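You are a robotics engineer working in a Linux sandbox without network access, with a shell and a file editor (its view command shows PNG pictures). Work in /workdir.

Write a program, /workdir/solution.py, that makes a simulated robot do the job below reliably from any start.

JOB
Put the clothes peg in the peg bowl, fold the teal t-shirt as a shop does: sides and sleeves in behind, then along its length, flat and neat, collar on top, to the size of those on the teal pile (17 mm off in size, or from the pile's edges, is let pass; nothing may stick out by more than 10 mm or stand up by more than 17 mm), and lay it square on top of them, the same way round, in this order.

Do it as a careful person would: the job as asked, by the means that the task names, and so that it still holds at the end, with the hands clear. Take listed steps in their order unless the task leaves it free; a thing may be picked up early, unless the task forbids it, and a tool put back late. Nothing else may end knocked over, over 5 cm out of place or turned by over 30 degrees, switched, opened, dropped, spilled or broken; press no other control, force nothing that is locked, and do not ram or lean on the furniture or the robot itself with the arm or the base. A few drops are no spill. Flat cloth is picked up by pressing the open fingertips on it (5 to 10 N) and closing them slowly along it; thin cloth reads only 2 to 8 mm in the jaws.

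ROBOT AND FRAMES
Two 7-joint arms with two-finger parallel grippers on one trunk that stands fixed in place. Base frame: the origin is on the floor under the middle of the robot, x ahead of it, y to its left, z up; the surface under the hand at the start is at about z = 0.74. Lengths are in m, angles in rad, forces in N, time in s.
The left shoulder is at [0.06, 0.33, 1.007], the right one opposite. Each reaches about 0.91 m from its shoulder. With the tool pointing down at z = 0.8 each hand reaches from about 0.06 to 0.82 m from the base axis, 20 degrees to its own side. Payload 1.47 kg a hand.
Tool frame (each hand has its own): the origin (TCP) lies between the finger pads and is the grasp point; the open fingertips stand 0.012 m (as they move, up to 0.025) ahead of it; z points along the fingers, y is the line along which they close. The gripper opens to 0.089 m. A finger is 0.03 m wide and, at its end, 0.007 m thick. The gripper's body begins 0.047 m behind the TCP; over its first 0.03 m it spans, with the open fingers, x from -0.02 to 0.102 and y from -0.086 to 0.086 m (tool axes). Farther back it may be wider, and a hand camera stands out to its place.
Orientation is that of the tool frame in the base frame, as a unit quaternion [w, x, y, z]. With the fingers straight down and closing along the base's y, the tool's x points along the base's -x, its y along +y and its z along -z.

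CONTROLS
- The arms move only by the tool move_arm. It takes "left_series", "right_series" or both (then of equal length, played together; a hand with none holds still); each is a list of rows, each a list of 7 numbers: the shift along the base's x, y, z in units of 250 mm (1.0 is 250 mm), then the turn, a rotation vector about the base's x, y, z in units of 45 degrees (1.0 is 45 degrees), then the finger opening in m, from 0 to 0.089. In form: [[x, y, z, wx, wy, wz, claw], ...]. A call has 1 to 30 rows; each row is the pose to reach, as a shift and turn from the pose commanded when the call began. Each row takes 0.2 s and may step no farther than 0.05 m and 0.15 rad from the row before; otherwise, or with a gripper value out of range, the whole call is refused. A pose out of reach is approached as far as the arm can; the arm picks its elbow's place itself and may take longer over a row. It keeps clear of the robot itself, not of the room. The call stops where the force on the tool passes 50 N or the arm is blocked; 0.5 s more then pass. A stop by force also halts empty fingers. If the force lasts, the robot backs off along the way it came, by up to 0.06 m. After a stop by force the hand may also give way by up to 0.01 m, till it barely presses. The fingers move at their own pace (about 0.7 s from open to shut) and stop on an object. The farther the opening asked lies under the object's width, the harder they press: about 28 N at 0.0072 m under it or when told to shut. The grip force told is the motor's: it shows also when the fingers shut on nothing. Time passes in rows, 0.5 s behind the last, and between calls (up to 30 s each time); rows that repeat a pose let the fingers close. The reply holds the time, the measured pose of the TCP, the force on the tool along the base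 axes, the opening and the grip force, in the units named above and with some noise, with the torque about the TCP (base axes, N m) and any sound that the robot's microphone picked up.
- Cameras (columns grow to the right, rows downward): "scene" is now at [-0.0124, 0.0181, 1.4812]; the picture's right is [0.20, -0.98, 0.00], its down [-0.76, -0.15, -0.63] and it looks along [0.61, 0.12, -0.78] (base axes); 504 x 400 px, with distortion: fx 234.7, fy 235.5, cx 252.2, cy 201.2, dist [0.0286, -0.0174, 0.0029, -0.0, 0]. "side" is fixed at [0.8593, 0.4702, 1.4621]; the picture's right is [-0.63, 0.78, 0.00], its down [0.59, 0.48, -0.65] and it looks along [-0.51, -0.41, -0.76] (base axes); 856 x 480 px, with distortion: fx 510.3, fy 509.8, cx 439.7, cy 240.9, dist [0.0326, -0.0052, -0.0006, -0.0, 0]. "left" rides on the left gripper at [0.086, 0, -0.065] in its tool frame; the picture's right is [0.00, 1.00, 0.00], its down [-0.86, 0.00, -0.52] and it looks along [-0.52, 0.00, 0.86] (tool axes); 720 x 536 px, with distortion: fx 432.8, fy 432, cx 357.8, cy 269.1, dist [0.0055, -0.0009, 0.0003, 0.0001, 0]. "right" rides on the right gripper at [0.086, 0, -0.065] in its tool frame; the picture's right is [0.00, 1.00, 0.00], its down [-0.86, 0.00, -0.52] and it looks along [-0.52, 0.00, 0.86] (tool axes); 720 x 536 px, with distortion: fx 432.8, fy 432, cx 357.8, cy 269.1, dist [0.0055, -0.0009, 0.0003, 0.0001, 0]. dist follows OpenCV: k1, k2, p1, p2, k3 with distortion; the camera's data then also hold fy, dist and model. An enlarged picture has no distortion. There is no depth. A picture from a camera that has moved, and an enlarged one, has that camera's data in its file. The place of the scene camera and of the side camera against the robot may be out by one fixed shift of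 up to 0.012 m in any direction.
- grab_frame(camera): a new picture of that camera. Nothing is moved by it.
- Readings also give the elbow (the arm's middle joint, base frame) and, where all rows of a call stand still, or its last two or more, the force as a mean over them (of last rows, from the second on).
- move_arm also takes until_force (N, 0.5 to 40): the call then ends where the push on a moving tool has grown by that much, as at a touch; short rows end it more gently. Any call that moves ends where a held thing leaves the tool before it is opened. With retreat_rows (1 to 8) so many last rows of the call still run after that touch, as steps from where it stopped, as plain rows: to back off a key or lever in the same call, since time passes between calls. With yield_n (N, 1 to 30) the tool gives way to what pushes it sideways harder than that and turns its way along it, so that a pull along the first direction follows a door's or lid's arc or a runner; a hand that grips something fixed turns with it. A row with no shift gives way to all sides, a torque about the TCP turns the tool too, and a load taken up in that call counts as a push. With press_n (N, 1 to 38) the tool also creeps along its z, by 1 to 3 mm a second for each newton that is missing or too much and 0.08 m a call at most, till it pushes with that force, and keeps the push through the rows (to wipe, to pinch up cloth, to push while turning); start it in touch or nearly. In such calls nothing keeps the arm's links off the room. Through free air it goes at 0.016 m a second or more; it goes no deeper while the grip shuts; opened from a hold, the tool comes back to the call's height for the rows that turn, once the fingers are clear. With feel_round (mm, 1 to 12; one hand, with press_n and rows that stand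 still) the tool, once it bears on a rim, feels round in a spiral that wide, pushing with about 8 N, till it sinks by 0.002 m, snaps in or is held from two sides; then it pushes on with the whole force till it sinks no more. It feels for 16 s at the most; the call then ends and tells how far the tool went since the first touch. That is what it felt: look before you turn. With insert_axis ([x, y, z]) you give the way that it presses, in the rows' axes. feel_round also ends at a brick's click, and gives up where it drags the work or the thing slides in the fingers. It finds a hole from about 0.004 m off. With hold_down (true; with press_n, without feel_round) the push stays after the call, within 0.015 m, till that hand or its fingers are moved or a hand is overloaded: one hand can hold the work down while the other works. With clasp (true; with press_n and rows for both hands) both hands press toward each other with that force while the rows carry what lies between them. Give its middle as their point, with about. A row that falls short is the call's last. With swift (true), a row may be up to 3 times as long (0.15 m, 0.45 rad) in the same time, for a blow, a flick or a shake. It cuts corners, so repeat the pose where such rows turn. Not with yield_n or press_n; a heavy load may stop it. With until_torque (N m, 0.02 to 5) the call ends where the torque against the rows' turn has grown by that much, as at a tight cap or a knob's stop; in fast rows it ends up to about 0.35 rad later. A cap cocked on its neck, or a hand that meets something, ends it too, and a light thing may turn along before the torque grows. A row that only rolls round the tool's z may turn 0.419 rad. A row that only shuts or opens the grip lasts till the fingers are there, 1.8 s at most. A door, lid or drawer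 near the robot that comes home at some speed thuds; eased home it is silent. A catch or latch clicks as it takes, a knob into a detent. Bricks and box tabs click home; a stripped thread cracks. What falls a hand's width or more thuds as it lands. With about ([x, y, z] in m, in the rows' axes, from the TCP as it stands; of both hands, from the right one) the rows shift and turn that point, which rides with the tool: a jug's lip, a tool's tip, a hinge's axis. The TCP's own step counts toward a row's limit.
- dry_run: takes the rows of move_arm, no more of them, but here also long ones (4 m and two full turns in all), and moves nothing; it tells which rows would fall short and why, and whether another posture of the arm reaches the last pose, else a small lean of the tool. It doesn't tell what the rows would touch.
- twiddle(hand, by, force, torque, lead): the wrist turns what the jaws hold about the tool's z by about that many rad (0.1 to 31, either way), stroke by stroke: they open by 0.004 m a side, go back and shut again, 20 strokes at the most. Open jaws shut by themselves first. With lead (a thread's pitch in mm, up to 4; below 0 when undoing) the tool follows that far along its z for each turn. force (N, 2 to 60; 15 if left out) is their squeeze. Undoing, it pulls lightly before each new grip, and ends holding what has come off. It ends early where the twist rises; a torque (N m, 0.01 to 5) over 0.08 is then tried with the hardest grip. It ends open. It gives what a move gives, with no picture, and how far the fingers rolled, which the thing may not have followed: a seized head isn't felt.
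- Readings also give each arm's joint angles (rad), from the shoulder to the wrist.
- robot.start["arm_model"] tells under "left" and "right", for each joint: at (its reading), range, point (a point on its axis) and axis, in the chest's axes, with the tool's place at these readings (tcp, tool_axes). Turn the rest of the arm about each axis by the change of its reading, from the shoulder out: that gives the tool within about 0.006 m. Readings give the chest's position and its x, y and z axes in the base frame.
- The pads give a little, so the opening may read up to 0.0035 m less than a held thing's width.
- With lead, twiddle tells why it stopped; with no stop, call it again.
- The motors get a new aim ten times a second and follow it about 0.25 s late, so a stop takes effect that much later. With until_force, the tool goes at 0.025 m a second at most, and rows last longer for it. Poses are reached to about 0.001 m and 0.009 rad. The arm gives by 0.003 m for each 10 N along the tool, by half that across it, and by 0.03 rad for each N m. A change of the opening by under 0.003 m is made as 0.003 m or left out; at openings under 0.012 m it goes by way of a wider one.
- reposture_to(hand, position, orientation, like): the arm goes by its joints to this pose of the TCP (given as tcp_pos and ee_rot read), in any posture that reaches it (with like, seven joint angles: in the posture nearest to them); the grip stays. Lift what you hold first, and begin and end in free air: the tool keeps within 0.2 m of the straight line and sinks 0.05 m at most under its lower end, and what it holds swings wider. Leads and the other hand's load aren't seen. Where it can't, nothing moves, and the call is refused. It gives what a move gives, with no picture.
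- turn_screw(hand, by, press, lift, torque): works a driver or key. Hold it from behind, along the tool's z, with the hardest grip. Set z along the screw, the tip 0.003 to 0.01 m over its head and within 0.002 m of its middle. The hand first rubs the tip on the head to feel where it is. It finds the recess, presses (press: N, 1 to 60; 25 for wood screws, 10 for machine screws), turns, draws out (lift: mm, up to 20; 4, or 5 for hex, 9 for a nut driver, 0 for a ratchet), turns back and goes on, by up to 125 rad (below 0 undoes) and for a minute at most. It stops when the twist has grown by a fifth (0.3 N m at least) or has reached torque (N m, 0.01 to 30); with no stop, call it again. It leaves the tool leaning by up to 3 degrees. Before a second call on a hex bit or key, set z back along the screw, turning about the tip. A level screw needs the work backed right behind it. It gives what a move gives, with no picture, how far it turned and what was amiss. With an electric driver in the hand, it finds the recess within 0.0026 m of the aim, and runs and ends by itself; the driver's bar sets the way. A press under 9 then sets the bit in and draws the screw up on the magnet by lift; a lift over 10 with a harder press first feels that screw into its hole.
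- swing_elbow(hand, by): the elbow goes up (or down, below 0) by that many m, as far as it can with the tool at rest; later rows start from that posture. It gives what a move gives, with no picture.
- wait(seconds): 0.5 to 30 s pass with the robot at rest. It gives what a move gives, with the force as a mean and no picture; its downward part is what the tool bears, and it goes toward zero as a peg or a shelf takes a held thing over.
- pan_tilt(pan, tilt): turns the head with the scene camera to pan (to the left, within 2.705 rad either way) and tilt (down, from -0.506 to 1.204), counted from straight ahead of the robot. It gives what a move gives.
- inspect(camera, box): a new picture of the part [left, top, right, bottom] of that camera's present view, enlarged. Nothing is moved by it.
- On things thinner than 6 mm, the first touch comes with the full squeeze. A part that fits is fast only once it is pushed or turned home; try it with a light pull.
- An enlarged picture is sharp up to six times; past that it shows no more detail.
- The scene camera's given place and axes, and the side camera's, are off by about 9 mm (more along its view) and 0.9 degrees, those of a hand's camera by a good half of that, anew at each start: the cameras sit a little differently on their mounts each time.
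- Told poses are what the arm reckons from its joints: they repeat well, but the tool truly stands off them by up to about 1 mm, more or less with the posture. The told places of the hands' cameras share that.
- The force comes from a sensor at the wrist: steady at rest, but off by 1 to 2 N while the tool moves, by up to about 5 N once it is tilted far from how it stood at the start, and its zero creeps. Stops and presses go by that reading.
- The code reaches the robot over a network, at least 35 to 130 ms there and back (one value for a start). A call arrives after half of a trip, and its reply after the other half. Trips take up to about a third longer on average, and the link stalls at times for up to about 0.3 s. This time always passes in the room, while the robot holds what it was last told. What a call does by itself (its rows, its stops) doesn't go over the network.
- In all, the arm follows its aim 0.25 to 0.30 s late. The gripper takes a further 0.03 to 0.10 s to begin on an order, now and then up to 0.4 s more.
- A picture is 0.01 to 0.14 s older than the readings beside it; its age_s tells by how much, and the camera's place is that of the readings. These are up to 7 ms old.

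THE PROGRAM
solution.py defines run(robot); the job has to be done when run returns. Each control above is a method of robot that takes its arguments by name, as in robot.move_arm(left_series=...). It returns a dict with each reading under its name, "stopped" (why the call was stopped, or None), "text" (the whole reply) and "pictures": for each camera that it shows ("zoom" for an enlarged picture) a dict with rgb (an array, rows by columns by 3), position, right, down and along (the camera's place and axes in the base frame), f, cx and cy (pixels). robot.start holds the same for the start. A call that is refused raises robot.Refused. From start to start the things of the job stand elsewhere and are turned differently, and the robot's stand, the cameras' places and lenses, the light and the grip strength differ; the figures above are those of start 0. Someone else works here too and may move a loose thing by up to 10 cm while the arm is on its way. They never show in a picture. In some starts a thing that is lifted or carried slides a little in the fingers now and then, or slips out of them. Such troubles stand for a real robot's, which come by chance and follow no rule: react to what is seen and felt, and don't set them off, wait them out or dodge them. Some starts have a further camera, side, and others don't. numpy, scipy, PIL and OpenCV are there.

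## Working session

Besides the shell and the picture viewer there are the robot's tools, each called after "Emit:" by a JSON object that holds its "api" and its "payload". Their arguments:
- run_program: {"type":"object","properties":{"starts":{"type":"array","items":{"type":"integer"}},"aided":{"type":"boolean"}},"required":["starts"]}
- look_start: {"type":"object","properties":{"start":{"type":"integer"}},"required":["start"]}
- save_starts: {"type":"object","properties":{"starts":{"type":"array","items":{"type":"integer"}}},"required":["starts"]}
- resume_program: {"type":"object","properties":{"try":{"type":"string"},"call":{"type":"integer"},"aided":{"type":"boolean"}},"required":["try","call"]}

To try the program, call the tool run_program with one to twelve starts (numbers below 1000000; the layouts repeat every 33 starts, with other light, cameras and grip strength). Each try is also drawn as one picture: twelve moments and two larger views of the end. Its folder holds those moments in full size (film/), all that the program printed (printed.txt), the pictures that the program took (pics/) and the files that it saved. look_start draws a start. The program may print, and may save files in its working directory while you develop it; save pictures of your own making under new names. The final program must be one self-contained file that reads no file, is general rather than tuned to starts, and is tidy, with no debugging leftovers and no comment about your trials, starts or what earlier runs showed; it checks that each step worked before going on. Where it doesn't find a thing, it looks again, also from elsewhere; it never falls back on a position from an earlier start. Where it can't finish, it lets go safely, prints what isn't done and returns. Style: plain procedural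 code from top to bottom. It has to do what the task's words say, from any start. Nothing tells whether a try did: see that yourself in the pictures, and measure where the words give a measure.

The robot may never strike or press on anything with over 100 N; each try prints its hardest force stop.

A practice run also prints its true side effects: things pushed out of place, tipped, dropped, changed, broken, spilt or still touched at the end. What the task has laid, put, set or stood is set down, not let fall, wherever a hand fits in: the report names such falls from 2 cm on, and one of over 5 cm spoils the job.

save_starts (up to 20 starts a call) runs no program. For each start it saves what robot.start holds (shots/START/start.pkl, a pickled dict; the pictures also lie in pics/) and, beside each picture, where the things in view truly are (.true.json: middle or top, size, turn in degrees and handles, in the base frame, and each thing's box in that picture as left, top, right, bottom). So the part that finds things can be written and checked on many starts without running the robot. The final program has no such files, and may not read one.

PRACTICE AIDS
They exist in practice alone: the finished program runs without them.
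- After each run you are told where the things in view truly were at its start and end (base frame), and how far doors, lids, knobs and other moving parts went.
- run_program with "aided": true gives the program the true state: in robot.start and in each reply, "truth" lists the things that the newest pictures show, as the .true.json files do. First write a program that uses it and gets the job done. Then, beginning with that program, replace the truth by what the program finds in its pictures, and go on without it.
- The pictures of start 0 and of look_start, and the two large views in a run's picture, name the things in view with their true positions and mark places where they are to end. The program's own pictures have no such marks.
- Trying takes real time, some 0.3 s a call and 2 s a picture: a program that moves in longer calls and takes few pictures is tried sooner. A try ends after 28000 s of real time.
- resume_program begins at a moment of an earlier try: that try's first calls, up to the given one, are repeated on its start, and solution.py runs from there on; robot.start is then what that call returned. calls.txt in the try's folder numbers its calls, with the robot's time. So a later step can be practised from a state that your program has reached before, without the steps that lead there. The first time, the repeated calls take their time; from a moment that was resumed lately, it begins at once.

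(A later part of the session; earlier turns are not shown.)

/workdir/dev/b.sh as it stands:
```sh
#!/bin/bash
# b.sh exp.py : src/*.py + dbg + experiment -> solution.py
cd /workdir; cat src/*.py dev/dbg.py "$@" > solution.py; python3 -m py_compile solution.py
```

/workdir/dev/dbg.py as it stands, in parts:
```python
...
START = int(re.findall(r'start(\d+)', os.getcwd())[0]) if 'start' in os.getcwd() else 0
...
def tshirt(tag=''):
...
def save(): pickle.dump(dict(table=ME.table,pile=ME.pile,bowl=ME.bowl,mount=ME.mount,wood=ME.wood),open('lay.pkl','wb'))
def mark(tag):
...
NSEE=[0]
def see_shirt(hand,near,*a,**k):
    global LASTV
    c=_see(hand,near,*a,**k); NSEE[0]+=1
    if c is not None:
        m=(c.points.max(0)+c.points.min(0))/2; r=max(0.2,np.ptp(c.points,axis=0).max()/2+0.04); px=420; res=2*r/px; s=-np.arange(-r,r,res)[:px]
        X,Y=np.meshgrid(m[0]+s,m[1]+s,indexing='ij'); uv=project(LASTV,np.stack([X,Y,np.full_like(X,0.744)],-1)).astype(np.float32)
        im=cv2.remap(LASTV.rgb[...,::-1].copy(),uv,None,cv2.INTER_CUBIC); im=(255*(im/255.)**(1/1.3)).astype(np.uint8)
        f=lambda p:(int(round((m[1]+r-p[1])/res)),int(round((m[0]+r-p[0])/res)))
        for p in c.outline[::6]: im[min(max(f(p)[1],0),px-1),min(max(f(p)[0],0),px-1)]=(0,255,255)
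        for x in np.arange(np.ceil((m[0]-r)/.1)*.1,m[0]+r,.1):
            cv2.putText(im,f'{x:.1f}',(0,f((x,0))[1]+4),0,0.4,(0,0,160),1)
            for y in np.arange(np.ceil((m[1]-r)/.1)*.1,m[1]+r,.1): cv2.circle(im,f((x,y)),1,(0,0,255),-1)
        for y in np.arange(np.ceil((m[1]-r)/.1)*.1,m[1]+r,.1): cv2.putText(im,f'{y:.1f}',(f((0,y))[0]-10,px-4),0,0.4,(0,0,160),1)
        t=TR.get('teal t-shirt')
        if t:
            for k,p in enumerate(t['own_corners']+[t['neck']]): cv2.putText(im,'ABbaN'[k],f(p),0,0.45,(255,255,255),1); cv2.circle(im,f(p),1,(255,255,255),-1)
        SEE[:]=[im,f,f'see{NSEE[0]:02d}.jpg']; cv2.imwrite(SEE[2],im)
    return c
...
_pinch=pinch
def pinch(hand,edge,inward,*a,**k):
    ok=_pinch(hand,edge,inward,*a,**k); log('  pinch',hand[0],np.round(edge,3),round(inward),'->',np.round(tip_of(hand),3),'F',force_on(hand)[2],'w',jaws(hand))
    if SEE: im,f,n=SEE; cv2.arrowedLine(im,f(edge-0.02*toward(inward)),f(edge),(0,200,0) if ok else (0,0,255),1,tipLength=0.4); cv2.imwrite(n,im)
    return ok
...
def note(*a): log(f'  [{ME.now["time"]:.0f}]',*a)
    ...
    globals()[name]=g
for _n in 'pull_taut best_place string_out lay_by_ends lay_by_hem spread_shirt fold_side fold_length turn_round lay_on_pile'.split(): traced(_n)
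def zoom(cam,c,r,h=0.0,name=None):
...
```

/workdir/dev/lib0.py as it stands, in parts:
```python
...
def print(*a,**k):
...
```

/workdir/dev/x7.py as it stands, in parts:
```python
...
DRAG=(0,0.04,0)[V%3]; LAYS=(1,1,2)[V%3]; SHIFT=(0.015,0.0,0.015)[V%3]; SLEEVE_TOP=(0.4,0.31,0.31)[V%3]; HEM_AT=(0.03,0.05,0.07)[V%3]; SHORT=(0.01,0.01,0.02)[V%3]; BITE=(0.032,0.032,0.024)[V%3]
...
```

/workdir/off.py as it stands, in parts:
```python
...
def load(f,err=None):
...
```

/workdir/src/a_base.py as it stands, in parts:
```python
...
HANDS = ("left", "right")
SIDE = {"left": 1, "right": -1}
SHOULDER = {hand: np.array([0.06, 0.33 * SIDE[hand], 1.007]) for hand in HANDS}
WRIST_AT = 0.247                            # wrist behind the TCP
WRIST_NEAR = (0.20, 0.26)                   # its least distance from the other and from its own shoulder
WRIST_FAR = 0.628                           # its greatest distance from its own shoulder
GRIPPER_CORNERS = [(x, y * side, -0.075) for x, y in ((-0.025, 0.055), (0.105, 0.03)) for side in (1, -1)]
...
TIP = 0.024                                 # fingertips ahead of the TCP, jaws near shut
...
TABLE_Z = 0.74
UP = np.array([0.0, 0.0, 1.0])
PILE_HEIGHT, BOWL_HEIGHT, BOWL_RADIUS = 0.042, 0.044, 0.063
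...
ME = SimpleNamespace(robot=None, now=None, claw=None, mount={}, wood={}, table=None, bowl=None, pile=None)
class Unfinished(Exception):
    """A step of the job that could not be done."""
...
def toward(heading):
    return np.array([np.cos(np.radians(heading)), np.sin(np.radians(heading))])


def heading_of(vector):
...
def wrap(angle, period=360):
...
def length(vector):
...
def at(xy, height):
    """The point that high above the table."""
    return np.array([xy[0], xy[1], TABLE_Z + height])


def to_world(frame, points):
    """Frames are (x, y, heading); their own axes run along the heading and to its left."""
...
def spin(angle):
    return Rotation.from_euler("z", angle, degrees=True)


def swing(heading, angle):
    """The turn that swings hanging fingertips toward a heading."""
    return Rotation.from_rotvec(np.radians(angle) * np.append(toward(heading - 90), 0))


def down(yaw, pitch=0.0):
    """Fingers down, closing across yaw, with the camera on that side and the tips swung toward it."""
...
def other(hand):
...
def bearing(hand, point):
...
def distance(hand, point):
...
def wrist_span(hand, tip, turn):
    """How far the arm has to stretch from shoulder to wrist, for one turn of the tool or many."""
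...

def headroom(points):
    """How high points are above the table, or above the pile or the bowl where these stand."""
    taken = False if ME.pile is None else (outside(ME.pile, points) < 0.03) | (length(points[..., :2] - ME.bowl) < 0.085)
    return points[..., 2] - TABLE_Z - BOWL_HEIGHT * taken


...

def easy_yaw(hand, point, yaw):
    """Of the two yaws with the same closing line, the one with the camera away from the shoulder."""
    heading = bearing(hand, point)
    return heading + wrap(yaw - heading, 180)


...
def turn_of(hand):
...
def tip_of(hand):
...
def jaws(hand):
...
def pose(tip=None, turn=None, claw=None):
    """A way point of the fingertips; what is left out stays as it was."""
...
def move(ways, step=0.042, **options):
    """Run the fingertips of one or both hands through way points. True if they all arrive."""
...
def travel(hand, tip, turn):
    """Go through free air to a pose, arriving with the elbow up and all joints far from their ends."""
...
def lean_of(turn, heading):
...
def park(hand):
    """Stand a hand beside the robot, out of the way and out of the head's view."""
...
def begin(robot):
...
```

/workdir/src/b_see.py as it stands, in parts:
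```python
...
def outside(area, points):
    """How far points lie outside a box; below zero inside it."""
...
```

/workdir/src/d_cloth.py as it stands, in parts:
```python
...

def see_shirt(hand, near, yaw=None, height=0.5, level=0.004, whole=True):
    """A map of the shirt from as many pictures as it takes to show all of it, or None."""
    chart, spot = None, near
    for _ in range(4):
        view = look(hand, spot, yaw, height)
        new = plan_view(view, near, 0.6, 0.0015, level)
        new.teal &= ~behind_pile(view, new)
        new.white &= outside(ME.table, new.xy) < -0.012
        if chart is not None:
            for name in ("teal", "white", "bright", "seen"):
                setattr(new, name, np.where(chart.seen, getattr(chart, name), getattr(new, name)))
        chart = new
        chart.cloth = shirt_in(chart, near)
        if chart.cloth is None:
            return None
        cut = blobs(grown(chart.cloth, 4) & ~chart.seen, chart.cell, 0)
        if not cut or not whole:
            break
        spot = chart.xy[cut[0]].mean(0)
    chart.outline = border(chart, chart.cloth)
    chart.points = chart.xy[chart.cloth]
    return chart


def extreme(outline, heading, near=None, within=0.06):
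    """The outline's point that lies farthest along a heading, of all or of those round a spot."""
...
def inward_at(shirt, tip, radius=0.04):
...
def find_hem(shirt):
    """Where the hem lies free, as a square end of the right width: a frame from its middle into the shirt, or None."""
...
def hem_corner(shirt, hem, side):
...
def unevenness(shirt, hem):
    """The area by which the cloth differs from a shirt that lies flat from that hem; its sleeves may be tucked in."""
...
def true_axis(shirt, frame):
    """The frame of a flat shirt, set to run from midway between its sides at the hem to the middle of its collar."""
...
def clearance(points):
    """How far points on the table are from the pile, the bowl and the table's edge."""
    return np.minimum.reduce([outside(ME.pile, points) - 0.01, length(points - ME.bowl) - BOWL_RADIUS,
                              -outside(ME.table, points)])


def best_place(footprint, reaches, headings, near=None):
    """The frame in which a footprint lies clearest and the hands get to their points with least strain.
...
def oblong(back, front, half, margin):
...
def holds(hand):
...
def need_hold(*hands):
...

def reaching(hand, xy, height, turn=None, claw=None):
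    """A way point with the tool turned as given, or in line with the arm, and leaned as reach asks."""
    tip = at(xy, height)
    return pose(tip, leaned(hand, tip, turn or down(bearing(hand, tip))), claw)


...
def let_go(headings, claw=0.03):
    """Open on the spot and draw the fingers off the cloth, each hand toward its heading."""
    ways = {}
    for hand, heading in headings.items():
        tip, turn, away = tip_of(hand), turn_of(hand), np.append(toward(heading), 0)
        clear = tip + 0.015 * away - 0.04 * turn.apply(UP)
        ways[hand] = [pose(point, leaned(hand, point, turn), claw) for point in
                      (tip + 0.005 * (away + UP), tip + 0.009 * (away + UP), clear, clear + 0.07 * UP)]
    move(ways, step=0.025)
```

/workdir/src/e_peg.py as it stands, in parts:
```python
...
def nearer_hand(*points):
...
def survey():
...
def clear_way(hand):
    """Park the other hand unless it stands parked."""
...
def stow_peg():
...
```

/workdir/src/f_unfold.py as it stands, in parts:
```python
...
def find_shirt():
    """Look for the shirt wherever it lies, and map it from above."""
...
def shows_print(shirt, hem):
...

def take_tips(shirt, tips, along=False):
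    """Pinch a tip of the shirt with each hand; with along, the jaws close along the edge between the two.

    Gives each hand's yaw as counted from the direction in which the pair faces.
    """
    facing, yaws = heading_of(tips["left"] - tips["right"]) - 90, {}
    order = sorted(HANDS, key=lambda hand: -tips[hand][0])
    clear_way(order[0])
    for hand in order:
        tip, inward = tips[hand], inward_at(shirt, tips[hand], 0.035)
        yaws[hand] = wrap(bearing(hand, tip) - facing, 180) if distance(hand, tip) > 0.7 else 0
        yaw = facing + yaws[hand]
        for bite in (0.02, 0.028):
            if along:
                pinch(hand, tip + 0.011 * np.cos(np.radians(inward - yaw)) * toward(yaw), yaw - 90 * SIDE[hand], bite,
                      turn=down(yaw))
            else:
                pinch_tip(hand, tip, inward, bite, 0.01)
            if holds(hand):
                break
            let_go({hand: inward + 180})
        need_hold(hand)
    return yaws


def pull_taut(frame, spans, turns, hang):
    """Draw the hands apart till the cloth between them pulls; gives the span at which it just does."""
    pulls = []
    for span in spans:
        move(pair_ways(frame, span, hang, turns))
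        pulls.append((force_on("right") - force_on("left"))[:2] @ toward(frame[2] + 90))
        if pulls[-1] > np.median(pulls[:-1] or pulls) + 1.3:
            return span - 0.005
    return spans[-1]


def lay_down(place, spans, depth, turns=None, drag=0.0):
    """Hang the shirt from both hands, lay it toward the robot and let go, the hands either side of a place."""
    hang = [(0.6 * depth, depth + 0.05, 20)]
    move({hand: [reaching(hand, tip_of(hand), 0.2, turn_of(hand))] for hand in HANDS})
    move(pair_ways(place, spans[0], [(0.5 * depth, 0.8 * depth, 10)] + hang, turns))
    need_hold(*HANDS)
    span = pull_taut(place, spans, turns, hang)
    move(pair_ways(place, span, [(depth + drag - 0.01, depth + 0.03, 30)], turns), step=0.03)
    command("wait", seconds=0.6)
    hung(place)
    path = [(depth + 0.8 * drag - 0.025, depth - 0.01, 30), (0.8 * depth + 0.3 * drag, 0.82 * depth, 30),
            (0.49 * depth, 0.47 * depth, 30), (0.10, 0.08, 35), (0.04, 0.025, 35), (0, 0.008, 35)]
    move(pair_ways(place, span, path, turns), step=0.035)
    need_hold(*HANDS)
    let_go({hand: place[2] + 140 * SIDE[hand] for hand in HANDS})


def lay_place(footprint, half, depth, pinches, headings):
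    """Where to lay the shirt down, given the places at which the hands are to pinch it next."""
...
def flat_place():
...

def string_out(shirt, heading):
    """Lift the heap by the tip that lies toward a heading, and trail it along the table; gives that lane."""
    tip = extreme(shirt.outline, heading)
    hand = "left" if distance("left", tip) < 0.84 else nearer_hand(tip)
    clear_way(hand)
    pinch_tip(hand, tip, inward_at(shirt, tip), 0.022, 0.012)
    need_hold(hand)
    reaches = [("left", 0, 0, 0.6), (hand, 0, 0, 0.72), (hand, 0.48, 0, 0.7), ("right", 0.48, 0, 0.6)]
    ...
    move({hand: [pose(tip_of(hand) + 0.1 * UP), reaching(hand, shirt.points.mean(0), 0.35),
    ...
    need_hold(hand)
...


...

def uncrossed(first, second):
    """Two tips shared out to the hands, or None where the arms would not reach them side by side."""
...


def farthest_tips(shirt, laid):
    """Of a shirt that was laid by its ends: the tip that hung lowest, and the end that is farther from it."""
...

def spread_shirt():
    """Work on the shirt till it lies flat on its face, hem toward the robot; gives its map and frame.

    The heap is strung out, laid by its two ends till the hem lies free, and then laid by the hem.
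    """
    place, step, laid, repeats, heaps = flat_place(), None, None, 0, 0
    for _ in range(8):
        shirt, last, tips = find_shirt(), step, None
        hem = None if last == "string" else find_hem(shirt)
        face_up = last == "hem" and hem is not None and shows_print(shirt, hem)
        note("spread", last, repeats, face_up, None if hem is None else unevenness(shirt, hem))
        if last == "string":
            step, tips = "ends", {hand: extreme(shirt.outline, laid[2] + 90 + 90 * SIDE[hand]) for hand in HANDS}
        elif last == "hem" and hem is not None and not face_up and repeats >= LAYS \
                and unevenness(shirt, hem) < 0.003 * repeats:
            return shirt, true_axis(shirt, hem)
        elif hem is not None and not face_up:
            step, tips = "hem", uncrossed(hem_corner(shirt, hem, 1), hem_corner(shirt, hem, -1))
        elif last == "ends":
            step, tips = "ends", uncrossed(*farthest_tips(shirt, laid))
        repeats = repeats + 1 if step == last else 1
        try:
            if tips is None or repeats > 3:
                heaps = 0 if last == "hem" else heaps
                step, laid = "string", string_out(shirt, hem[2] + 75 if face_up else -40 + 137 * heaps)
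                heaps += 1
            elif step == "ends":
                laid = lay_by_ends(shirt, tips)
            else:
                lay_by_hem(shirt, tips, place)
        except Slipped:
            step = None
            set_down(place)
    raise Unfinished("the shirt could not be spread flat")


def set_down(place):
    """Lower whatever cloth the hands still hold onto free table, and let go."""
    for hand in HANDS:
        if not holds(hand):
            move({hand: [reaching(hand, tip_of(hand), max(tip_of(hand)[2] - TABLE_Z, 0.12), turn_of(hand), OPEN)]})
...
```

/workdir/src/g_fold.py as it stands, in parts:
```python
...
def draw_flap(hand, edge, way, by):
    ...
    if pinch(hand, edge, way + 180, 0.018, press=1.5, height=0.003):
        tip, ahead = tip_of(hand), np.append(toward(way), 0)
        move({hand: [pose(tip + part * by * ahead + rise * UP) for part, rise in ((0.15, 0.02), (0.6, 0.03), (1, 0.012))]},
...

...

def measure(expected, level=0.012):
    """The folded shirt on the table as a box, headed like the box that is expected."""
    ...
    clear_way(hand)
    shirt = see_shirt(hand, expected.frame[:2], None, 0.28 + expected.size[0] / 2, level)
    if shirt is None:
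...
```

View /workdir/v/a.png

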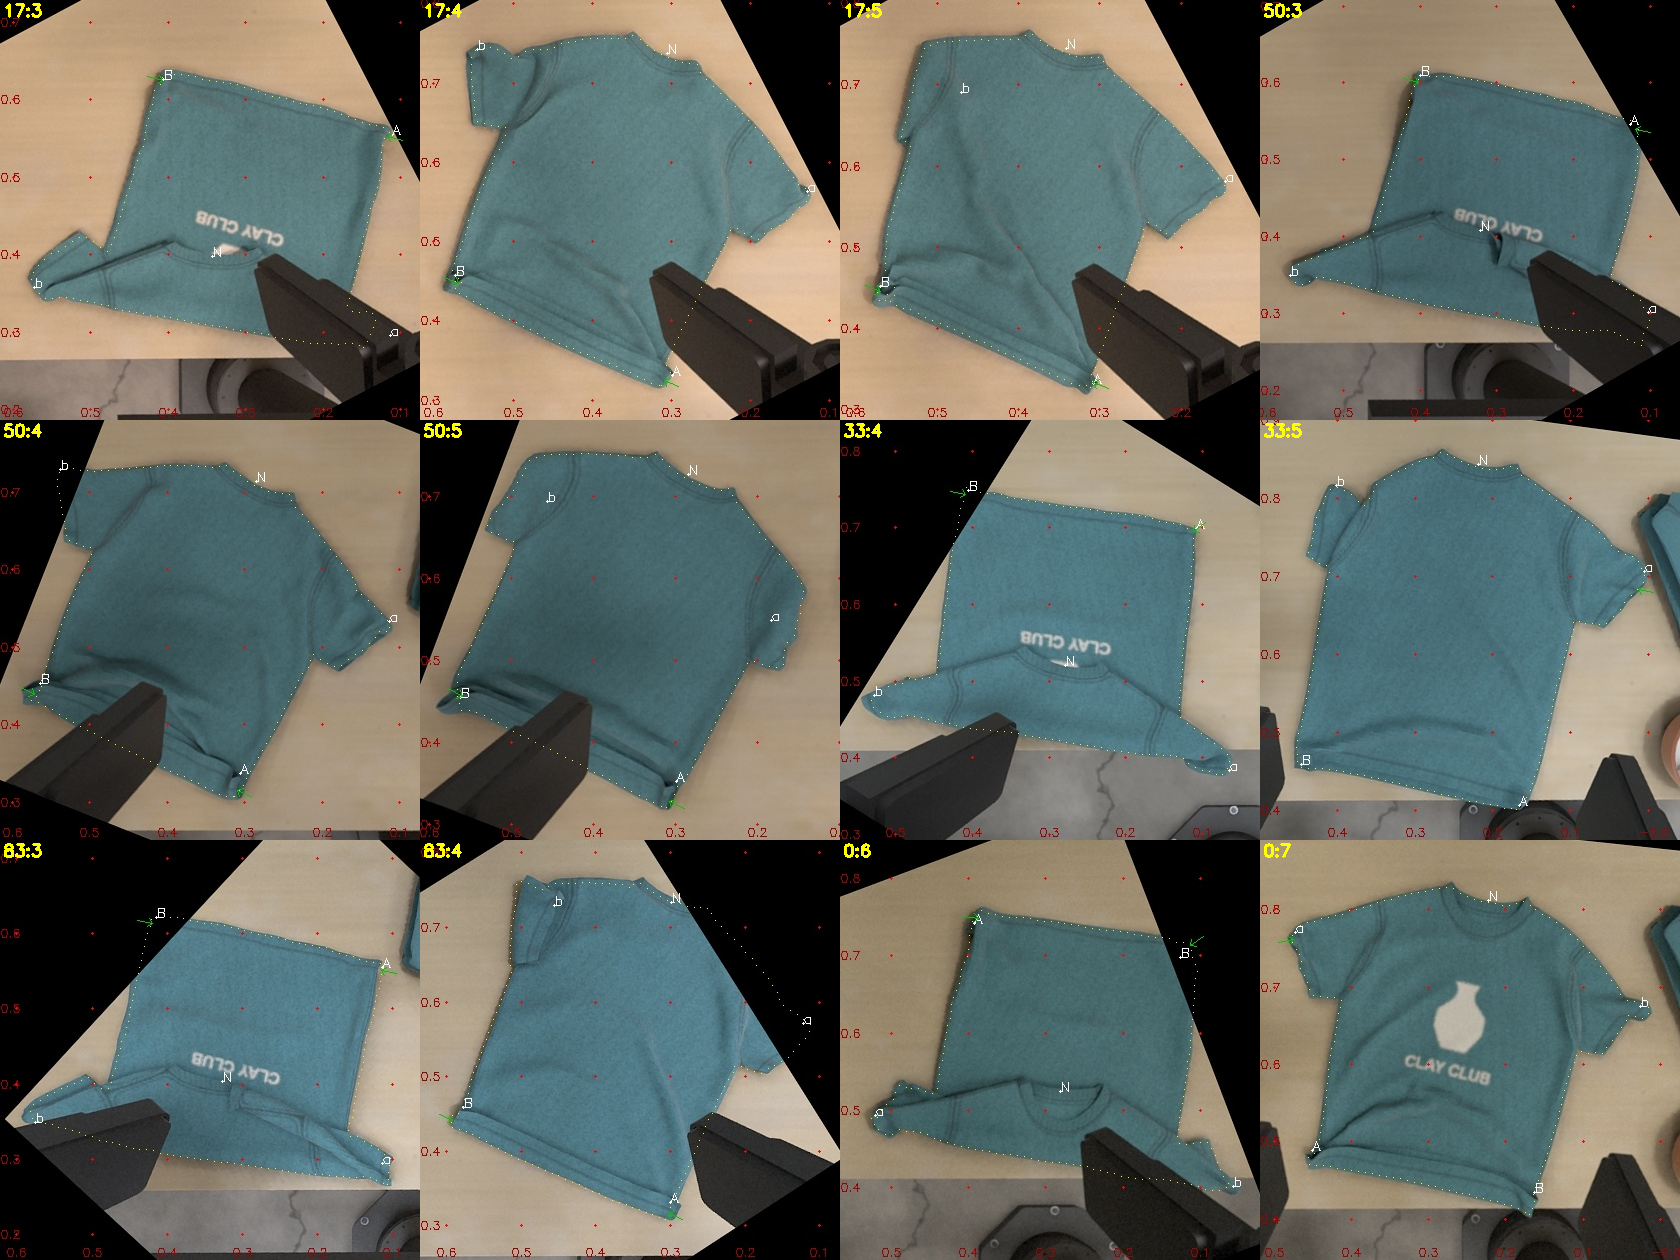

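```bash
cd /workdir; for s in 4 0 66; do echo == $s; grep -E "pinch|SLIP" runs/049_start$s/log.txt | sed -n 1,8p | cut -c1-120; done; for s in 33 83; do echo == $s; sed -n '/spread_shirt/,$p' runs/049_start$s/log.txt | grep -vE "best_place|Traceback|File|  raise" | cut -c1-170 | head -40; done; python3 sees.py 049 280 6 "4:" 33,83
```

```text
== 4
  pinch l [0.685, 0.198] 134 -> [0.672, 0.211, 0.746] F 3.6 w 0.0032
  pinch l [0.518, 0.469] -103 -> [0.514, 0.452, 0.745] F 4.1 w 0.0
  pinch l [0.518, 0.469] -103 -> [0.513, 0.445, 0.746] F 3.5 w 0.0
SLIPPED in lay_by_ends l[0.515, 0.459, 0.854] w0.0299 r[0.22, -0.6, 1.01] w0.0887
  pinch l [0.507, 0.456] -92 -> [0.507, 0.437, 0.746] F 4.8 w 0.0029
  pinch l [0.567, 0.52] -120 -> [0.559, 0.505, 0.745] F 3.6 w 0.0023
  pinch r [0.416, 0.059] 63 -> [0.424, 0.075, 0.746] F 5.1 w 0.0043
  pinch l [0.594, 0.321] 179 -> [0.577, 0.322, 0.743] F 3.3 w 0.0032
== 0
  pinch l [0.779, 0.146] 76 -> [0.785, 0.162, 0.746] F 5.3 w 0.0045
  pinch r [0.521, 0.045] 101 -> [0.519, 0.062, 0.745] F 5.1 w 0.0038
  pinch l [0.511, 0.47] -93 -> [0.51, 0.453, 0.747] F 4.1 w 0.0016
  pinch l [0.748, 0.318] -91 -> [0.748, 0.301, 0.743] F 4.2 w 0.0038
  pinch r [0.398, 0.034] 35 -> [0.413, 0.044, 0.743] F 5.3 w 0.0013
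SLIPPED in lay_by_ends l[0.661, 0.434, 1.112] w0.0038 r[0.598, 0.08, 1.109] w0.0003
  pinch l [0.523, 0.408] -72 -> [0.529, 0.39, 0.746] F 4.9 w 0.0029
  pinch r [0.526, 0.047] 93 -> [0.526, 0.065, 0.744] F 5.2 w 0.0032
== 66
  pinch l [0.778, 0.148] 76 -> [0.784, 0.165, 0.746] F 4.4 w 0.0043
  pinch r [0.524, 0.051] 110 -> [0.519, 0.066, 0.746] F 4.7 w 0.0047
  pinch l [0.491, 0.474] -90 -> [0.492, 0.457, 0.745] F 4.6 w 0.0035
  pinch l [0.759, 0.327] -91 -> [0.761, 0.31, 0.743] F 5.1 w 0.0035
  pinch r [0.407, 0.048] 62 -> [0.416, 0.065, 0.744] F 6.0 w 0.0035
  pinch l [0.738, 0.402] -98 -> [0.736, 0.385, 0.744] F 4.3 w 0.0031
  pinch r [0.708, 0.116] 125 -> [0.7, 0.132, 0.747] F 4.1 w 0.002
SLIPPED in lay_by_hem l[0.718, 0.356, 1.128] w0.0031 r[0.654, 0.123, 1.129] w0.0008
== 33
spread_shirt t=271.5 real=921 
   T  [[0.407, 0.166, 0.754], [0.459, 0.446, 0.756], [0.817, 0.401, 0.747], [0.707, 0.005, 0.751]] [0.844, 0.219, 0.742] 0.93 0.775
  pinch l [0.684, 0.014] 78 -> [0.688, 0.031, 0.75] F 0.0 w 0.0016
  [288] side -1 [0.308, -0.233] [0.092, 0.09, 0.086, 0.085, 0.085, 0.081]
  pinch l [0.473, 0.263] 258 -> [0.47, 0.247, 0.749] F -0.1 w 0.0
  [300] side -1 [0.308, -0.233] [0.096, 0.094, 0.088, 0.086, 0.085, 0.082]
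  pinch l [0.471, 0.254] 258 -> [0.468, 0.239, 0.751] F -0.2 w 0.0
  [312] side -1 [0.308, -0.233] [0.097, 0.095, 0.088, 0.087, 0.086, 0.081]
  pinch l [0.471, 0.252] 258 -> [0.468, 0.236, 0.75] F -0.1 w 0.0
fold_side t=319.0 real=1063 
  pinch l [0.736, 0.435] -102 -> [0.734, 0.419, 0.743] F 4.5 w 0.0027
  [335] side 1 [0.272, 0.19] [0.146, 0.128, 0.082, 0.08, 0.081, 0.086]
  pinch l [0.51, 0.438] -102 -> [0.507, 0.421, 0.743] F 3.9 w 0.0027
  [351] side 1 [0.272, 0.19] [0.075, 0.082, 0.082, 0.081, 0.081, 0.086]
fold_side t=351.1 real=1175 
  [352] box [0.634, 0.257, -10.723] [0.433, 0.176] 0.9106
  [367] box [0.644, 0.176, -5.867] [0.429, 0.184] 0.8439
  pinch r [0.426, 0.149] -6 -> [0.451, 0.147, 0.752] F 6.7 w 0.0052
  pinch l [0.436, 0.248] -6 -> [0.463, 0.245, 0.747] F 9.2 w 0.0012
SLIPPED in fold_length l[0.463, 0.245, 0.747] w0.0012 r[0.451, 0.147, 0.752] w0.0048
CRASH un
    packet=turn_round(fold_shirt(shirt,frame)); tshirt()
                      ~~~~~~~~~~^^^^^^^^^^^^^
    return fold_length(measure(box([*to_world(frame, [0.22, 0]), frame[2]], [0.44, 0.18])))
    try: r=f(*a,**k)
           ~^^^^^^^^
    pinch_both(hem, span, hem[2], turns, bite=0.028, width=0.05, height=0.012)
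    ~~~~~~~~~~^^^^^^^^^^^^^^^^^^^^^^^^^^^^^^^^^^^^^^^^^^^^^^^^^^^^^^^^^^^^^^^^
    need_hold(hand)
    ~~~~~~~~~^^^^^^
<run_path>.Slipped

== 83
spread_shirt t=269.8 real=867 
   T  [[0.338, 0.291, 0.756], [0.463, 0.567, 0.768], [0.756, 0.446, 0.761], [0.597, 0.109, 0.749]] [0.758, 0.286, 0.742] 0.9 0.768
  pinch l [0.576, 0.11] 65 -> [0.584, 0.127, 0.75] F -0.2 w 0.0
  pinch l [0.576, 0.11] 65 -> [0.583, 0.127, 0.751] F -0.2 w 0.0
  pinch l [0.576, 0.11] 65 -> [0.584, 0.126, 0.748] F 0.2 w 0.0
  [306] side -1 [0.304, -0.234] [0.158, 0.16, 0.162, 0.21, 0.229, 0.148]
  pinch l [0.388, 0.269] 68 -> [0.396, 0.285, 0.743] F 3.2 w 0.0029
  [324] side -1 [0.304, -0.234] [0.081, 0.082, 0.089, 0.185, 0.149, 0.107]
fold_side t=324.5 real=1019 
  pinch l [0.738, 0.502] -108 -> [0.732, 0.486, 0.745] F 3.9 w 0.0023
  [344] side 1 [0.305, 0.19] [0.106, 0.119, 0.071, 0.078, 0.084, 0.09]
  pinch l [0.476, 0.484] 68 -> [0.481, 0.498, 0.748] F 0.4 w 0.0036
  [359] side 1 [0.305, 0.19] [0.054, 0.075, 0.067, 0.08, 0.088, 0.093]
fold_side t=358.9 real=1146 
  [360] box [0.554, 0.341, -30.922] [0.421, 0.292] 0.586
  [373] box [0.521, 0.3, -38.135] [0.412, 0.3] 0.6036
  pinch r [0.328, 0.388] -38 -> [0.349, 0.376, 0.747] F 7.2 w 0.0043
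  pinch l [0.39, 0.467] -38 -> [0.411, 0.451, 0.745] F 5.3 w 0.0023
[1361s sim 399.1] !! move_arm None l [0.698, 0.224, 0.772] F[-0.1, 0.4, -0.1] w0.0023 | r [0.631, 0.15, 0.782] F[0.2, 0.1, -0.1] w0.004 ['right hand out of reach, approac
[1370s sim 400.9] !! move_arm None l [0.705, 0.218, 0.782] F[0.3, 0.0, 0.0] w0.0353 | r [0.635, 0.145, 0.787] F[0.1, 0.3, 0.0] w0.0353 ['right hand out of reach, approach
  [409] box [0.604, 0.241, -5.443] [0.257, 0.256] 0.6833
fold_length t=409.0 real=1379 
  [431] box [0.422, 0.211, 145.03] [0.263, 0.263] 0.6719
turn_round t=430.6 real=1497 
   T  [[0.394, 0.312, 0.765], [0.378, 0.182, 0.758], [0.381, 0.224, 0.744], [0.574, 0.266, 0.747]] [0.338, 0.276, 0.742] 0.33 0.794
  pinch r [0.494, 0.084] 145 -> [0.477, 0.099, 0.755] F 0.2 w 0.0
SLIPPED in lay_on_pile l[0.221, 0.6, 1.011] w0.0887 r[0.477, 0.099, 0.755] w0.0
CRASH t recent call last):
    try: f(robot)
         ~^^^^^^^
    lay_on_pile(packet); finish()
    ~~~~~~~~~~~^^^^^^^^
    try: r=f(*a,**k)
           ~^^^^^^^^
    pinch_both(fold, span, packet.frame[2], side_by_side(fold[2]), bite=BITE, width=0.055, height=0.03)
    ~~~~~~~~~~^^^^^^^^^^^^^^^^^^^^^^^^^^^^^^^^^^^^^^^^^^^^^^^^^^^^^^^^^^^^^^^^^^^^^^^^^^^^^^^^^^^^^^^^^
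    need_hold(hand)
    ~~~~~~~~~^^^^^^
<run_path>.Slipped
```

View /workdir/v/a.png

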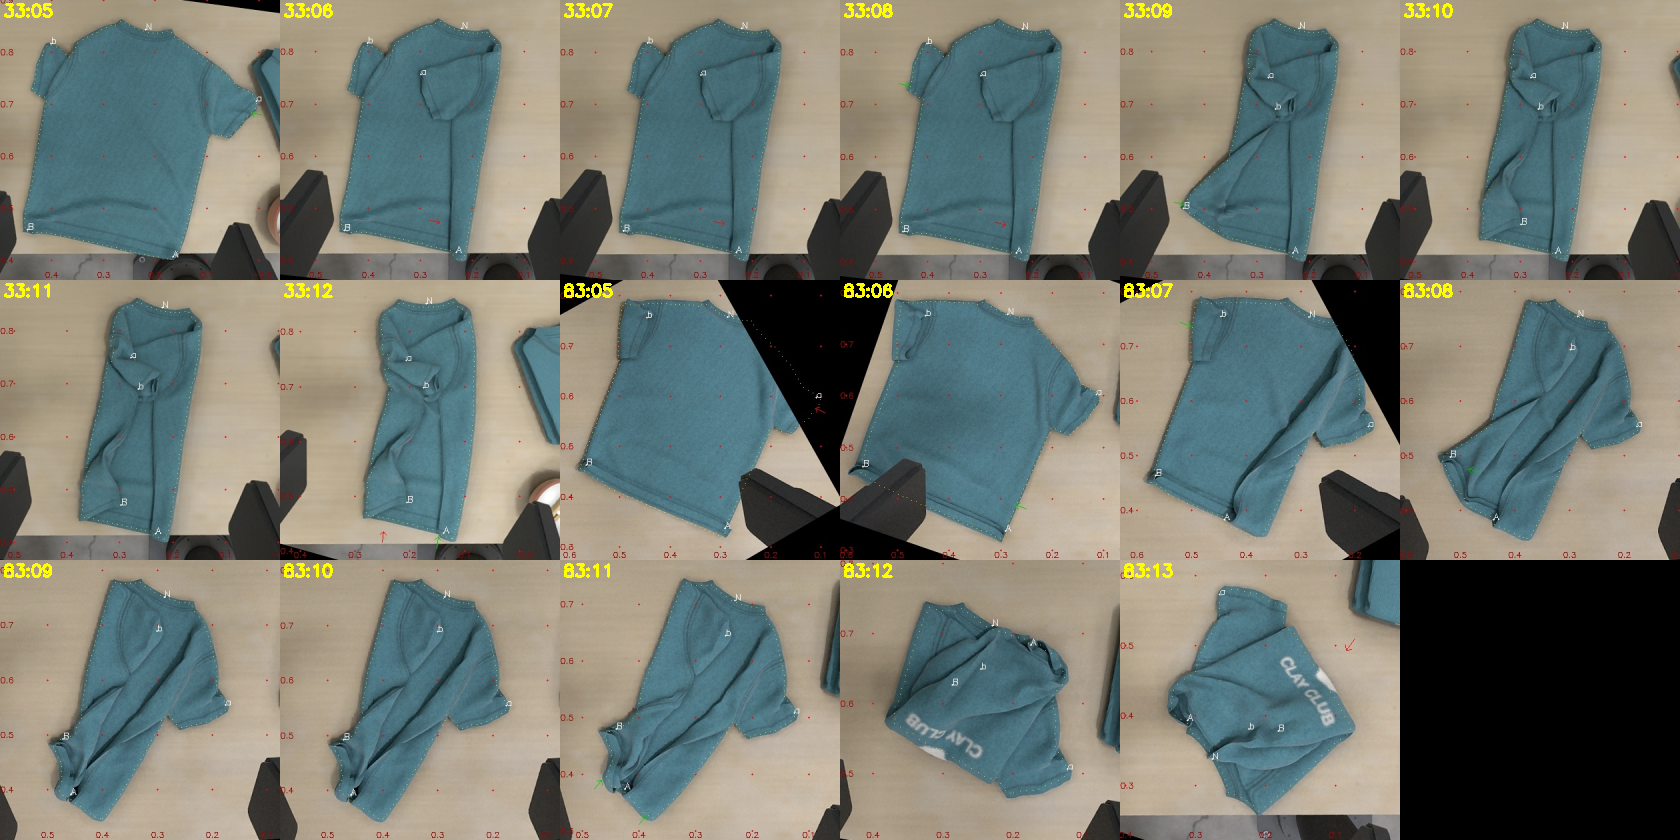

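```bash
cd /workdir
python3 - <<'E'
p='src/a_base.py'; s=open(p).read()
s=s.replace('''    return np.array([np.cos(np.radians(heading)), np.sin(np.radians(heading))])
''','''    return np.stack([np.cos(np.radians(heading)), np.sin(np.radians(heading))], -1)


def level(heading):
    return np.stack([np.cos(np.radians(heading)), np.sin(np.radians(heading)), np.zeros_like(heading)], -1)
''')
s=s.replace('''    return Rotation.from_euler("z", angle, degrees=True)
''','''    return Rotation.from_rotvec(np.radians(angle)[..., None] * UP)
''')
s=s.replace("np.radians(angle) * np.append(toward(heading - 90), 0)","np.radians(angle)[..., None] * level(heading - 90)")
s=s.replace('''    return np.array([xy[0], xy[1], TABLE_Z + height])''','''    return np.insert(np.asarray(xy, float)[..., :2], 2, TABLE_Z + height, axis=-1)''')
i=s.index('def headroom'); j=s.index('def easy_yaw')
s=s[:i]+'''def leeway(points):
    """How far points are from the pile and the bowl, seen from above."""
    if ME.pile is None:
        return np.ones(points.shape[:-1])
    return np.minimum(outside(ME.pile, points) - 0.005, length(points[..., :2] - ME.bowl) - BOWL_RADIUS)


def faults(hand, tip, turns):
    """For each turn of the tool: by how much the arm falls short, or wrist and gripper lack room."""
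    wrists = tip - (WRIST_AT + TIP) * turns.apply(UP)
    lacks = [wrist_span(hand, tip, turns) - WRIST_FAR]
    lacks += [2 * (WRIST_NEAR[side == hand] - length(wrists - SHOULDER[side])) for side in HANDS]
    for corner in GRIPPER_CORNERS:
        points = tip + turns.apply(corner)
        lacks.append(3 * (TABLE_Z + 0.008 + BOWL_HEIGHT * (leeway(points) < 0.025) - points[:, 2]))
    return np.maximum(lacks, 0).sum(0)


def leaned(hand, tip, turn):
    """The tool's turn, leaned as little as lets the arm reach there with wrist and gripper clear of everything."""
    angles, offsets = np.mgrid[0:101:2, 0:360:15].reshape(2, -1)
    turns = swing(bearing(hand, tip) + offsets, angles) * turn
    cost = 3500 * faults(hand, tip, turns) + angles * (1 + 0.5 * np.abs(np.sin(np.radians(offsets))))
    return turns[int(cost.argmin())]


'''+s[j:]
s=s.replace("def see_shirt","def see_shirt")
open(p,'w').write(s)

p='src/d_cloth.py'; s=open(p).read()
s=s.replace("height=0.5, level=0.004, whole=True","height=0.5, thickness=0.004, whole=True").replace("0.0015, level)","0.0015, thickness)")
s=s.replace('''    return np.minimum.reduce([outside(ME.pile, points) - 0.01, length(points - ME.bowl) - BOWL_RADIUS,
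                              -outside(ME.table, points)])''','''    return np.minimum(leeway(points), -outside(ME.table, points))''')
i=s.index('def pinch(hand'); j=s.index('def reaching')
s=s[:i]+'''def pinch_stance(hand, spot, inward, width):
    """The closing direction nearest to the one wished, and the tool's turn, with which the hand gets at a spot.

    Both fingertips have to stand on the table, so the tool may lean only across that direction.
    """
    veer, flip, lean = np.mgrid[-90:91:10, -90:91:180, -45:61:3].reshape(3, -1)
    closing = inward + veer
    turns = down(closing + flip, lean)
    sides = [spot + toward(closing) * along + toward(closing + 90) * across
             for along in (0.04, 0.02 - width - 0.025) for across in (-0.016, 0.016)]
    cramp = np.maximum(0.008 - leeway(np.array(sides)), 0).max(0)
    backward = np.maximum(np.abs(wrap(closing + flip - bearing(hand, spot))) - 100, 0)
    cost = 3500 * (faults(hand, at(spot, 0.003), turns) + 2 * cramp) + np.abs(veer) + 0.6 * np.abs(lean) + 0.1 * backward
    return closing[cost.argmin()], turns[int(cost.argmin())]


def pinch(hand, edge, inward, bite=0.02, width=0.04, press=5, height=0.0, turn=None):
    """Set one fingertip on the cloth, that far in from its edge, and shut the other against it."""
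    spot, closing = edge + 0.008 * toward(inward), inward
    if turn is None:
        spot += toward(inward) * np.clip(0.024 - leeway(spot), 0, 0.02)
        closing, turn = pinch_stance(hand, spot, inward, width)
    tip = at(spot, height + 0.009) + level(closing) * (bite - 0.008 - width / 2)
    turn = leaned(hand, tip, turn)
    travel(hand, tip + 0.11 * UP, turn)
    if not move({hand: [pose(tip + 0.05 * UP, turn, width), pose(tip + 0.008 * UP)]}):
        return False
    if press > 3:
        move({hand: [pose(at(tip, -0.008))]}, step=0.01, until_force=3.5)
        tip = tip_of(hand)
    shutting = [pose(tip + level(closing) * (width - max(gap, 0.004)) / 2, claw=gap) for gap in np.linspace(width, 0, 5)[1:]]
    move({hand: [pose(tip)] * 3 + shutting}, press_n=press)
    return holds(hand)


def pinch_firmly(hand, edge, inward, bite=0.02, **grip):
    """Pinch, and pinch again farther in till enough cloth is in the jaws."""
    for deeper in (0, 0.005, 0.012):
        if pinch(hand, edge + deeper / 2 * toward(inward), inward, bite + deeper / 2, **grip) and jaws(hand) > 0.0019:
            return
        let_go({hand: inward + 180})
    raise Slipped


def yaw_of(hand):
    """The heading of the hand's camera side, were its fingers swung straight down."""
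    axis = turn_of(hand).apply(UP)
    return heading_of((swing(heading_of(axis), -lean_of(turn_of(hand), heading_of(axis))) * turn_of(hand)).apply([1, 0, 0]))


'''+s[j:]
s=s.replace("np.append(toward(heading), 0)","level(heading)")
open(p,'w').write(s)

p='src/g_fold.py'; s=open(p).read()
s=s.replace("level=0.012","thickness=0.012").replace("expected.size[0] / 2, level)","expected.size[0] / 2, thickness)").replace("np.append(toward(way), 0)","level(way)")
open(p,'w').write(s)

p='src/f_unfold.py'; s=open(p).read()
i=s.index('def take_tips'); j=s.index('def pull_taut')
s=s[:i]+'''def take_tips(tips, inwards, height=0.0):
    """Pinch a tip of the shirt with each hand; gives their yaws, counted from the way in which the pair faces."""
    order = sorted(HANDS, key=lambda hand: -tips[hand][0])
    clear_way(order[0])
    for hand in order:
        pinch_firmly(hand, tips[hand], inwards[hand], BITE_TIP, height=height)
    return {hand: yaw_of(hand) - heading_of(tips["left"] - tips["right"]) + 90 for hand in HANDS}


'''+s[j:]
s=s.replace('''def lay_down(place, spans, depth, turns=None, drag=0.0):
    """Hang the shirt from both hands, lay it toward the robot and let go, the hands either side of a place."""
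    hang = [(0.6 * depth, depth + 0.05, 20)]
''','''def lay_down(place, spans, depth, yaws, drag=0.0):
    """Hang the shirt from both hands, lay it toward the robot and let go, the hands either side of a place."""
    hang, turns = [(0.6 * depth, depth + 0.05, 20)], {hand: down(place[2] + yaws[hand]) for hand in HANDS}
''')
i=s.index('def string_out'); j=s.index('def uncrossed')
s=s[:i]+'''def trail(hand, side):
    """Lift the cloth that a hand holds and trail it along the table toward one side; gives that lane."""
    ahead = HANDS[side < 0]
    reaches = [(other(ahead), 0, 0, 0.6), (hand, 0, 0, 0.72), (hand, 0.48, 0, 0.7), (ahead, 0.48, 0, 0.6)]
    lane = best_place(oblong(-0.02, 0.4, 0.09, 0.03) + oblong(0.4, 0.5, 0.03, 0.05), reaches, side * np.arange(45, 136, 15))
    tip = tip_of(hand)
    middle = (tip[:2] + to_world(lane, [0.1, 0])) / 2
    move({hand: [reaching(hand, spot, max(height, tip[2] - TABLE_Z), down(yaw_of(hand))) for spot, height in
                 ((tip, 0.1), (middle, 0.35), (middle, 0.55), (to_world(lane, [-0.03, 0]), 0.56))]})
    need_hold(hand)
    move({hand: [reaching(hand, to_world(lane, [along, 0]), height)
                 for along, height in ((-0.01, 0.5), (0.1, 0.39), (0.3, 0.18), (0.43, 0.05), (0.48, 0.012))]}, step=0.035)
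    let_go({hand: lane[2]})
    return lane


def string_out(shirt, heading):
    """Take the shirt by the tip that lies toward a heading, and trail it to the right."""
    tip = extreme(shirt.outline, heading)
    hand = "left" if distance("left", tip) < 0.84 else nearer_hand(tip)
    clear_way(hand)
    pinch_firmly(hand, tip, inward_at(shirt, tip), 0.022, height=0.012)
    return trail(hand, -1)


def lay_by_ends(shirt, tips):
    """Lay the shirt down by two far ends; where these are its sleeves, its hem comes to lie free at the far side."""
    yaws = take_tips(tips, {hand: inward_at(shirt, tips[hand], 0.035) for hand in HANDS}, 0.01)
    cloth = oblong(0.03, 0.31, 0.165, 0.025) + oblong(0.27, 0.31, 0.165, 0.06)
    place = lay_place(cloth + oblong(0.045, 0.12, 0.25, 0.04), 0.22, 0.32,
                      [(hand, 0.3, 0.15 * SIDE[hand]) for hand in HANDS], np.arange(-50, 51, 10))
    lay_down(place, np.arange(0.36, 0.53, 0.015), 0.32, yaws)
    return place


def lay_by_hem(hem, corners, place):
    across = {hand: heading_of(corners[other(hand)] - corners[hand]) for hand in HANDS}
    if GRIP == 0:
        yaws = take_tips({hand: corners[hand] + 0.007 * toward(across[hand]) for hand in HANDS}, {hand: hem[2] for hand in HANDS})
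    elif GRIP == 1:
        yaws = take_tips(corners, {hand: hem[2] + wrap(across[hand] - hem[2]) / 2 for hand in HANDS})
    else:
        yaws = take_tips({hand: corners[hand] + 0.002 * toward(hem[2]) for hand in HANDS}, across)
    lay_down(place, np.arange(0.24, 0.315, 0.01), 0.45, yaws, DRAG)


'''+s[j:]
i=s.index('def spread_shirt')
s=s[:i]+'''def spread_shirt():
    """Work on the shirt till it lies flat on its face, hem toward the robot; gives its map and frame.

    The heap is strung out, laid by its two ends till the hem lies free, and then laid by the hem.
    """
    place, step, laid, repeats, heaps = flat_place(), None, None, 0, 0
    for _ in range(ROUNDS):
        shirt, last, tips = find_shirt(), step, None
        hem = None if last == "string" else find_hem(shirt)
        spread = last == "hem" and hem is not None
        face_up = spread and shows_print(shirt, hem)
        note("spread", last, repeats, face_up, None if hem is None else unevenness(shirt, hem))
        if last == "string":
            step, tips = "ends", uncrossed(extreme(shirt.outline, laid[2]), extreme(shirt.outline, laid[2] + 180))
        elif spread and not face_up and repeats >= LAYS and unevenness(shirt, hem) < EVEN:
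            return shirt, true_axis(shirt, hem)
        elif hem is not None and not face_up:
            step, tips = "hem", uncrossed(hem_corner(shirt, hem, 1), hem_corner(shirt, hem, -1))
        elif last == "ends":
            step, tips = "ends", uncrossed(*farthest_tips(shirt, laid))
        repeats = repeats + 1 if step == last else 1
        try:
            if tips is None or repeats > 2:
                heaps = 0 if spread else heaps + 1
                heading = hem[2] + (75 if face_up else -75) if spread else -40 + 137 * max(heaps - 2, 0)
                step, laid = "string", string_out(shirt, heading)
            elif step == "ends":
                laid = lay_by_ends(shirt, tips)
            else:
                lay_by_hem(hem, tips, place)
        except Slipped:
            laid = set_down()
            step = None if laid is None else "string"
    raise Unfinished("the shirt could not be spread flat")


def set_down():
    """After a slip, trail what a hand still holds toward its own side; gives that lane, if any."""
    keeper = next((hand for hand in HANDS if holds(hand)), None)
    for hand in HANDS:
        if hand != keeper:
            let_go({hand: 90 * SIDE[hand]}, 0.05)
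            park(hand)
    try:
        return None if keeper is None else trail(keeper, SIDE[keeper])
    except Slipped:
        return set_down()
'''
open(p,'w').write(s)
E
sed -i "s/pull_taut best_place string_out/pull_taut trail/" dev/dbg.py
cat > dev/x8.py <<'E'
V=START//33
GRIP=V%3; DRAG=(0,0.05)[START%33%2]; LAYS=2; EVEN=1; ROUNDS=7; BITE_TIP=0.018
@guarded
def run(robot):
    begin(robot); survey(); stow_peg(); save(); mark('peg')
    shirt,frame=spread_shirt(); tshirt()
E
dev/b.sh dev/x8.py; cat > t8.py <<'E'
from off import *
import time
lay=pickle.load(open('runs/049_start37/lay.pkl','rb')); ME.pile=lay['pile']; ME.table=lay['table']; ME.bowl=lay['bowl']
for h,sp,inw in (('right',(0.58,0.09),80),('right',(0.58,0.1),170),('right',(0.7,0.12),170),('left',(0.76,0.41),170),('left',(0.8,0.41),170),('left',(0.33,0.45),-20),('right',(0.32,0.31),-25),('left',(0.78,0.15),130)):
    t=time.time(); c,turn=pinch_stance(h,np.array(sp),inw,0.04); print(h,sp,inw,c,turn.apply(UP).round(2),turn.apply([1,0,0]).round(2),round(time.time()-t,3), leaned(h,at(sp,0.009),turn).apply(UP).round(2))
print(flat_place(), down(10.0).as_quat(), swing(10,20).as_quat(), at([1,2,3],0.1), at(np.array([[1,2],[3,4]]),0.1))
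E
python3 t8.py
```

```text
right (0.58, 0.09) 80 20 [ 0.  0. -1.] [-0.34  0.94  0.  ] 0.006 [ 0.  0. -1.]
right (0.58, 0.1) 170 170 [ 0. -0. -1.] [0.17 0.98 0.  ] 0.005 [ 0. -0. -1.]
right (0.7, 0.12) 170 170 [ 0.09  0.49 -0.87] [0.15 0.85 0.5 ] 0.005 [ 0.09  0.49 -0.87]
left (0.76, 0.41) 170 170 [ 0.01  0.05 -1.  ] [0.17 0.98 0.05] 0.005 [ 0.01  0.05 -1.  ]
left (0.8, 0.41) 170 160 [ 0.14  0.38 -0.91] [0.31 0.86 0.41] 0.005 [ 0.14  0.38 -0.91]
left (0.33, 0.45) -20 -20 [ 0. -0. -1.] [0.34 0.94 0.  ] 0.005 [ 0. -0. -1.]
right (0.32, 0.31) -25 -25 [ 0. -0. -1.] [ 0.42  0.91 -0.  ] 0.005 [ 0. -0. -1.]
left (0.78, 0.15) 130 130 [ 0.2   0.17 -0.97] [0.74 0.62 0.26] 0.005 [ 0.2   0.17 -0.97]
[  0.39   0.4  -20.  ] [9.96194698e-01 8.71557427e-02 5.33675007e-18 6.09993324e-17] [ 0.03015369 -0.17101007  0.          0.98480775] [1.   2.   0.84] [[1.   2.   0.84]
 [3.   4.   0.84]]
```

```bash
cd /workdir; ls runs | tail -2; dev/b.sh dev/x8.py; tail -8 solution.py
```

```text
049_start70
049_start83
    h=nearer_hand(ME.pile.frame[:2]); clear_way(h); look(h,ME.pile.frame[:2],None,0.42); park(h); zoom('scene',ME.pile.frame[:2],0.15,0.05); mark('end'); log('pile',ME.pile.frame,ME.pile.size)
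    pickle.dump(dict(pile=ME.pile),open('end.pkl','wb'))
V=START//33
GRIP=V%3; DRAG=(0,0.05)[START%33%2]; LAYS=2; EVEN=1; ROUNDS=7; BITE_TIP=0.018
@guarded
def run(robot):
    begin(robot); survey(); stow_peg(); save(); mark('peg')
    shirt,frame=spread_shirt(); tshirt()
```

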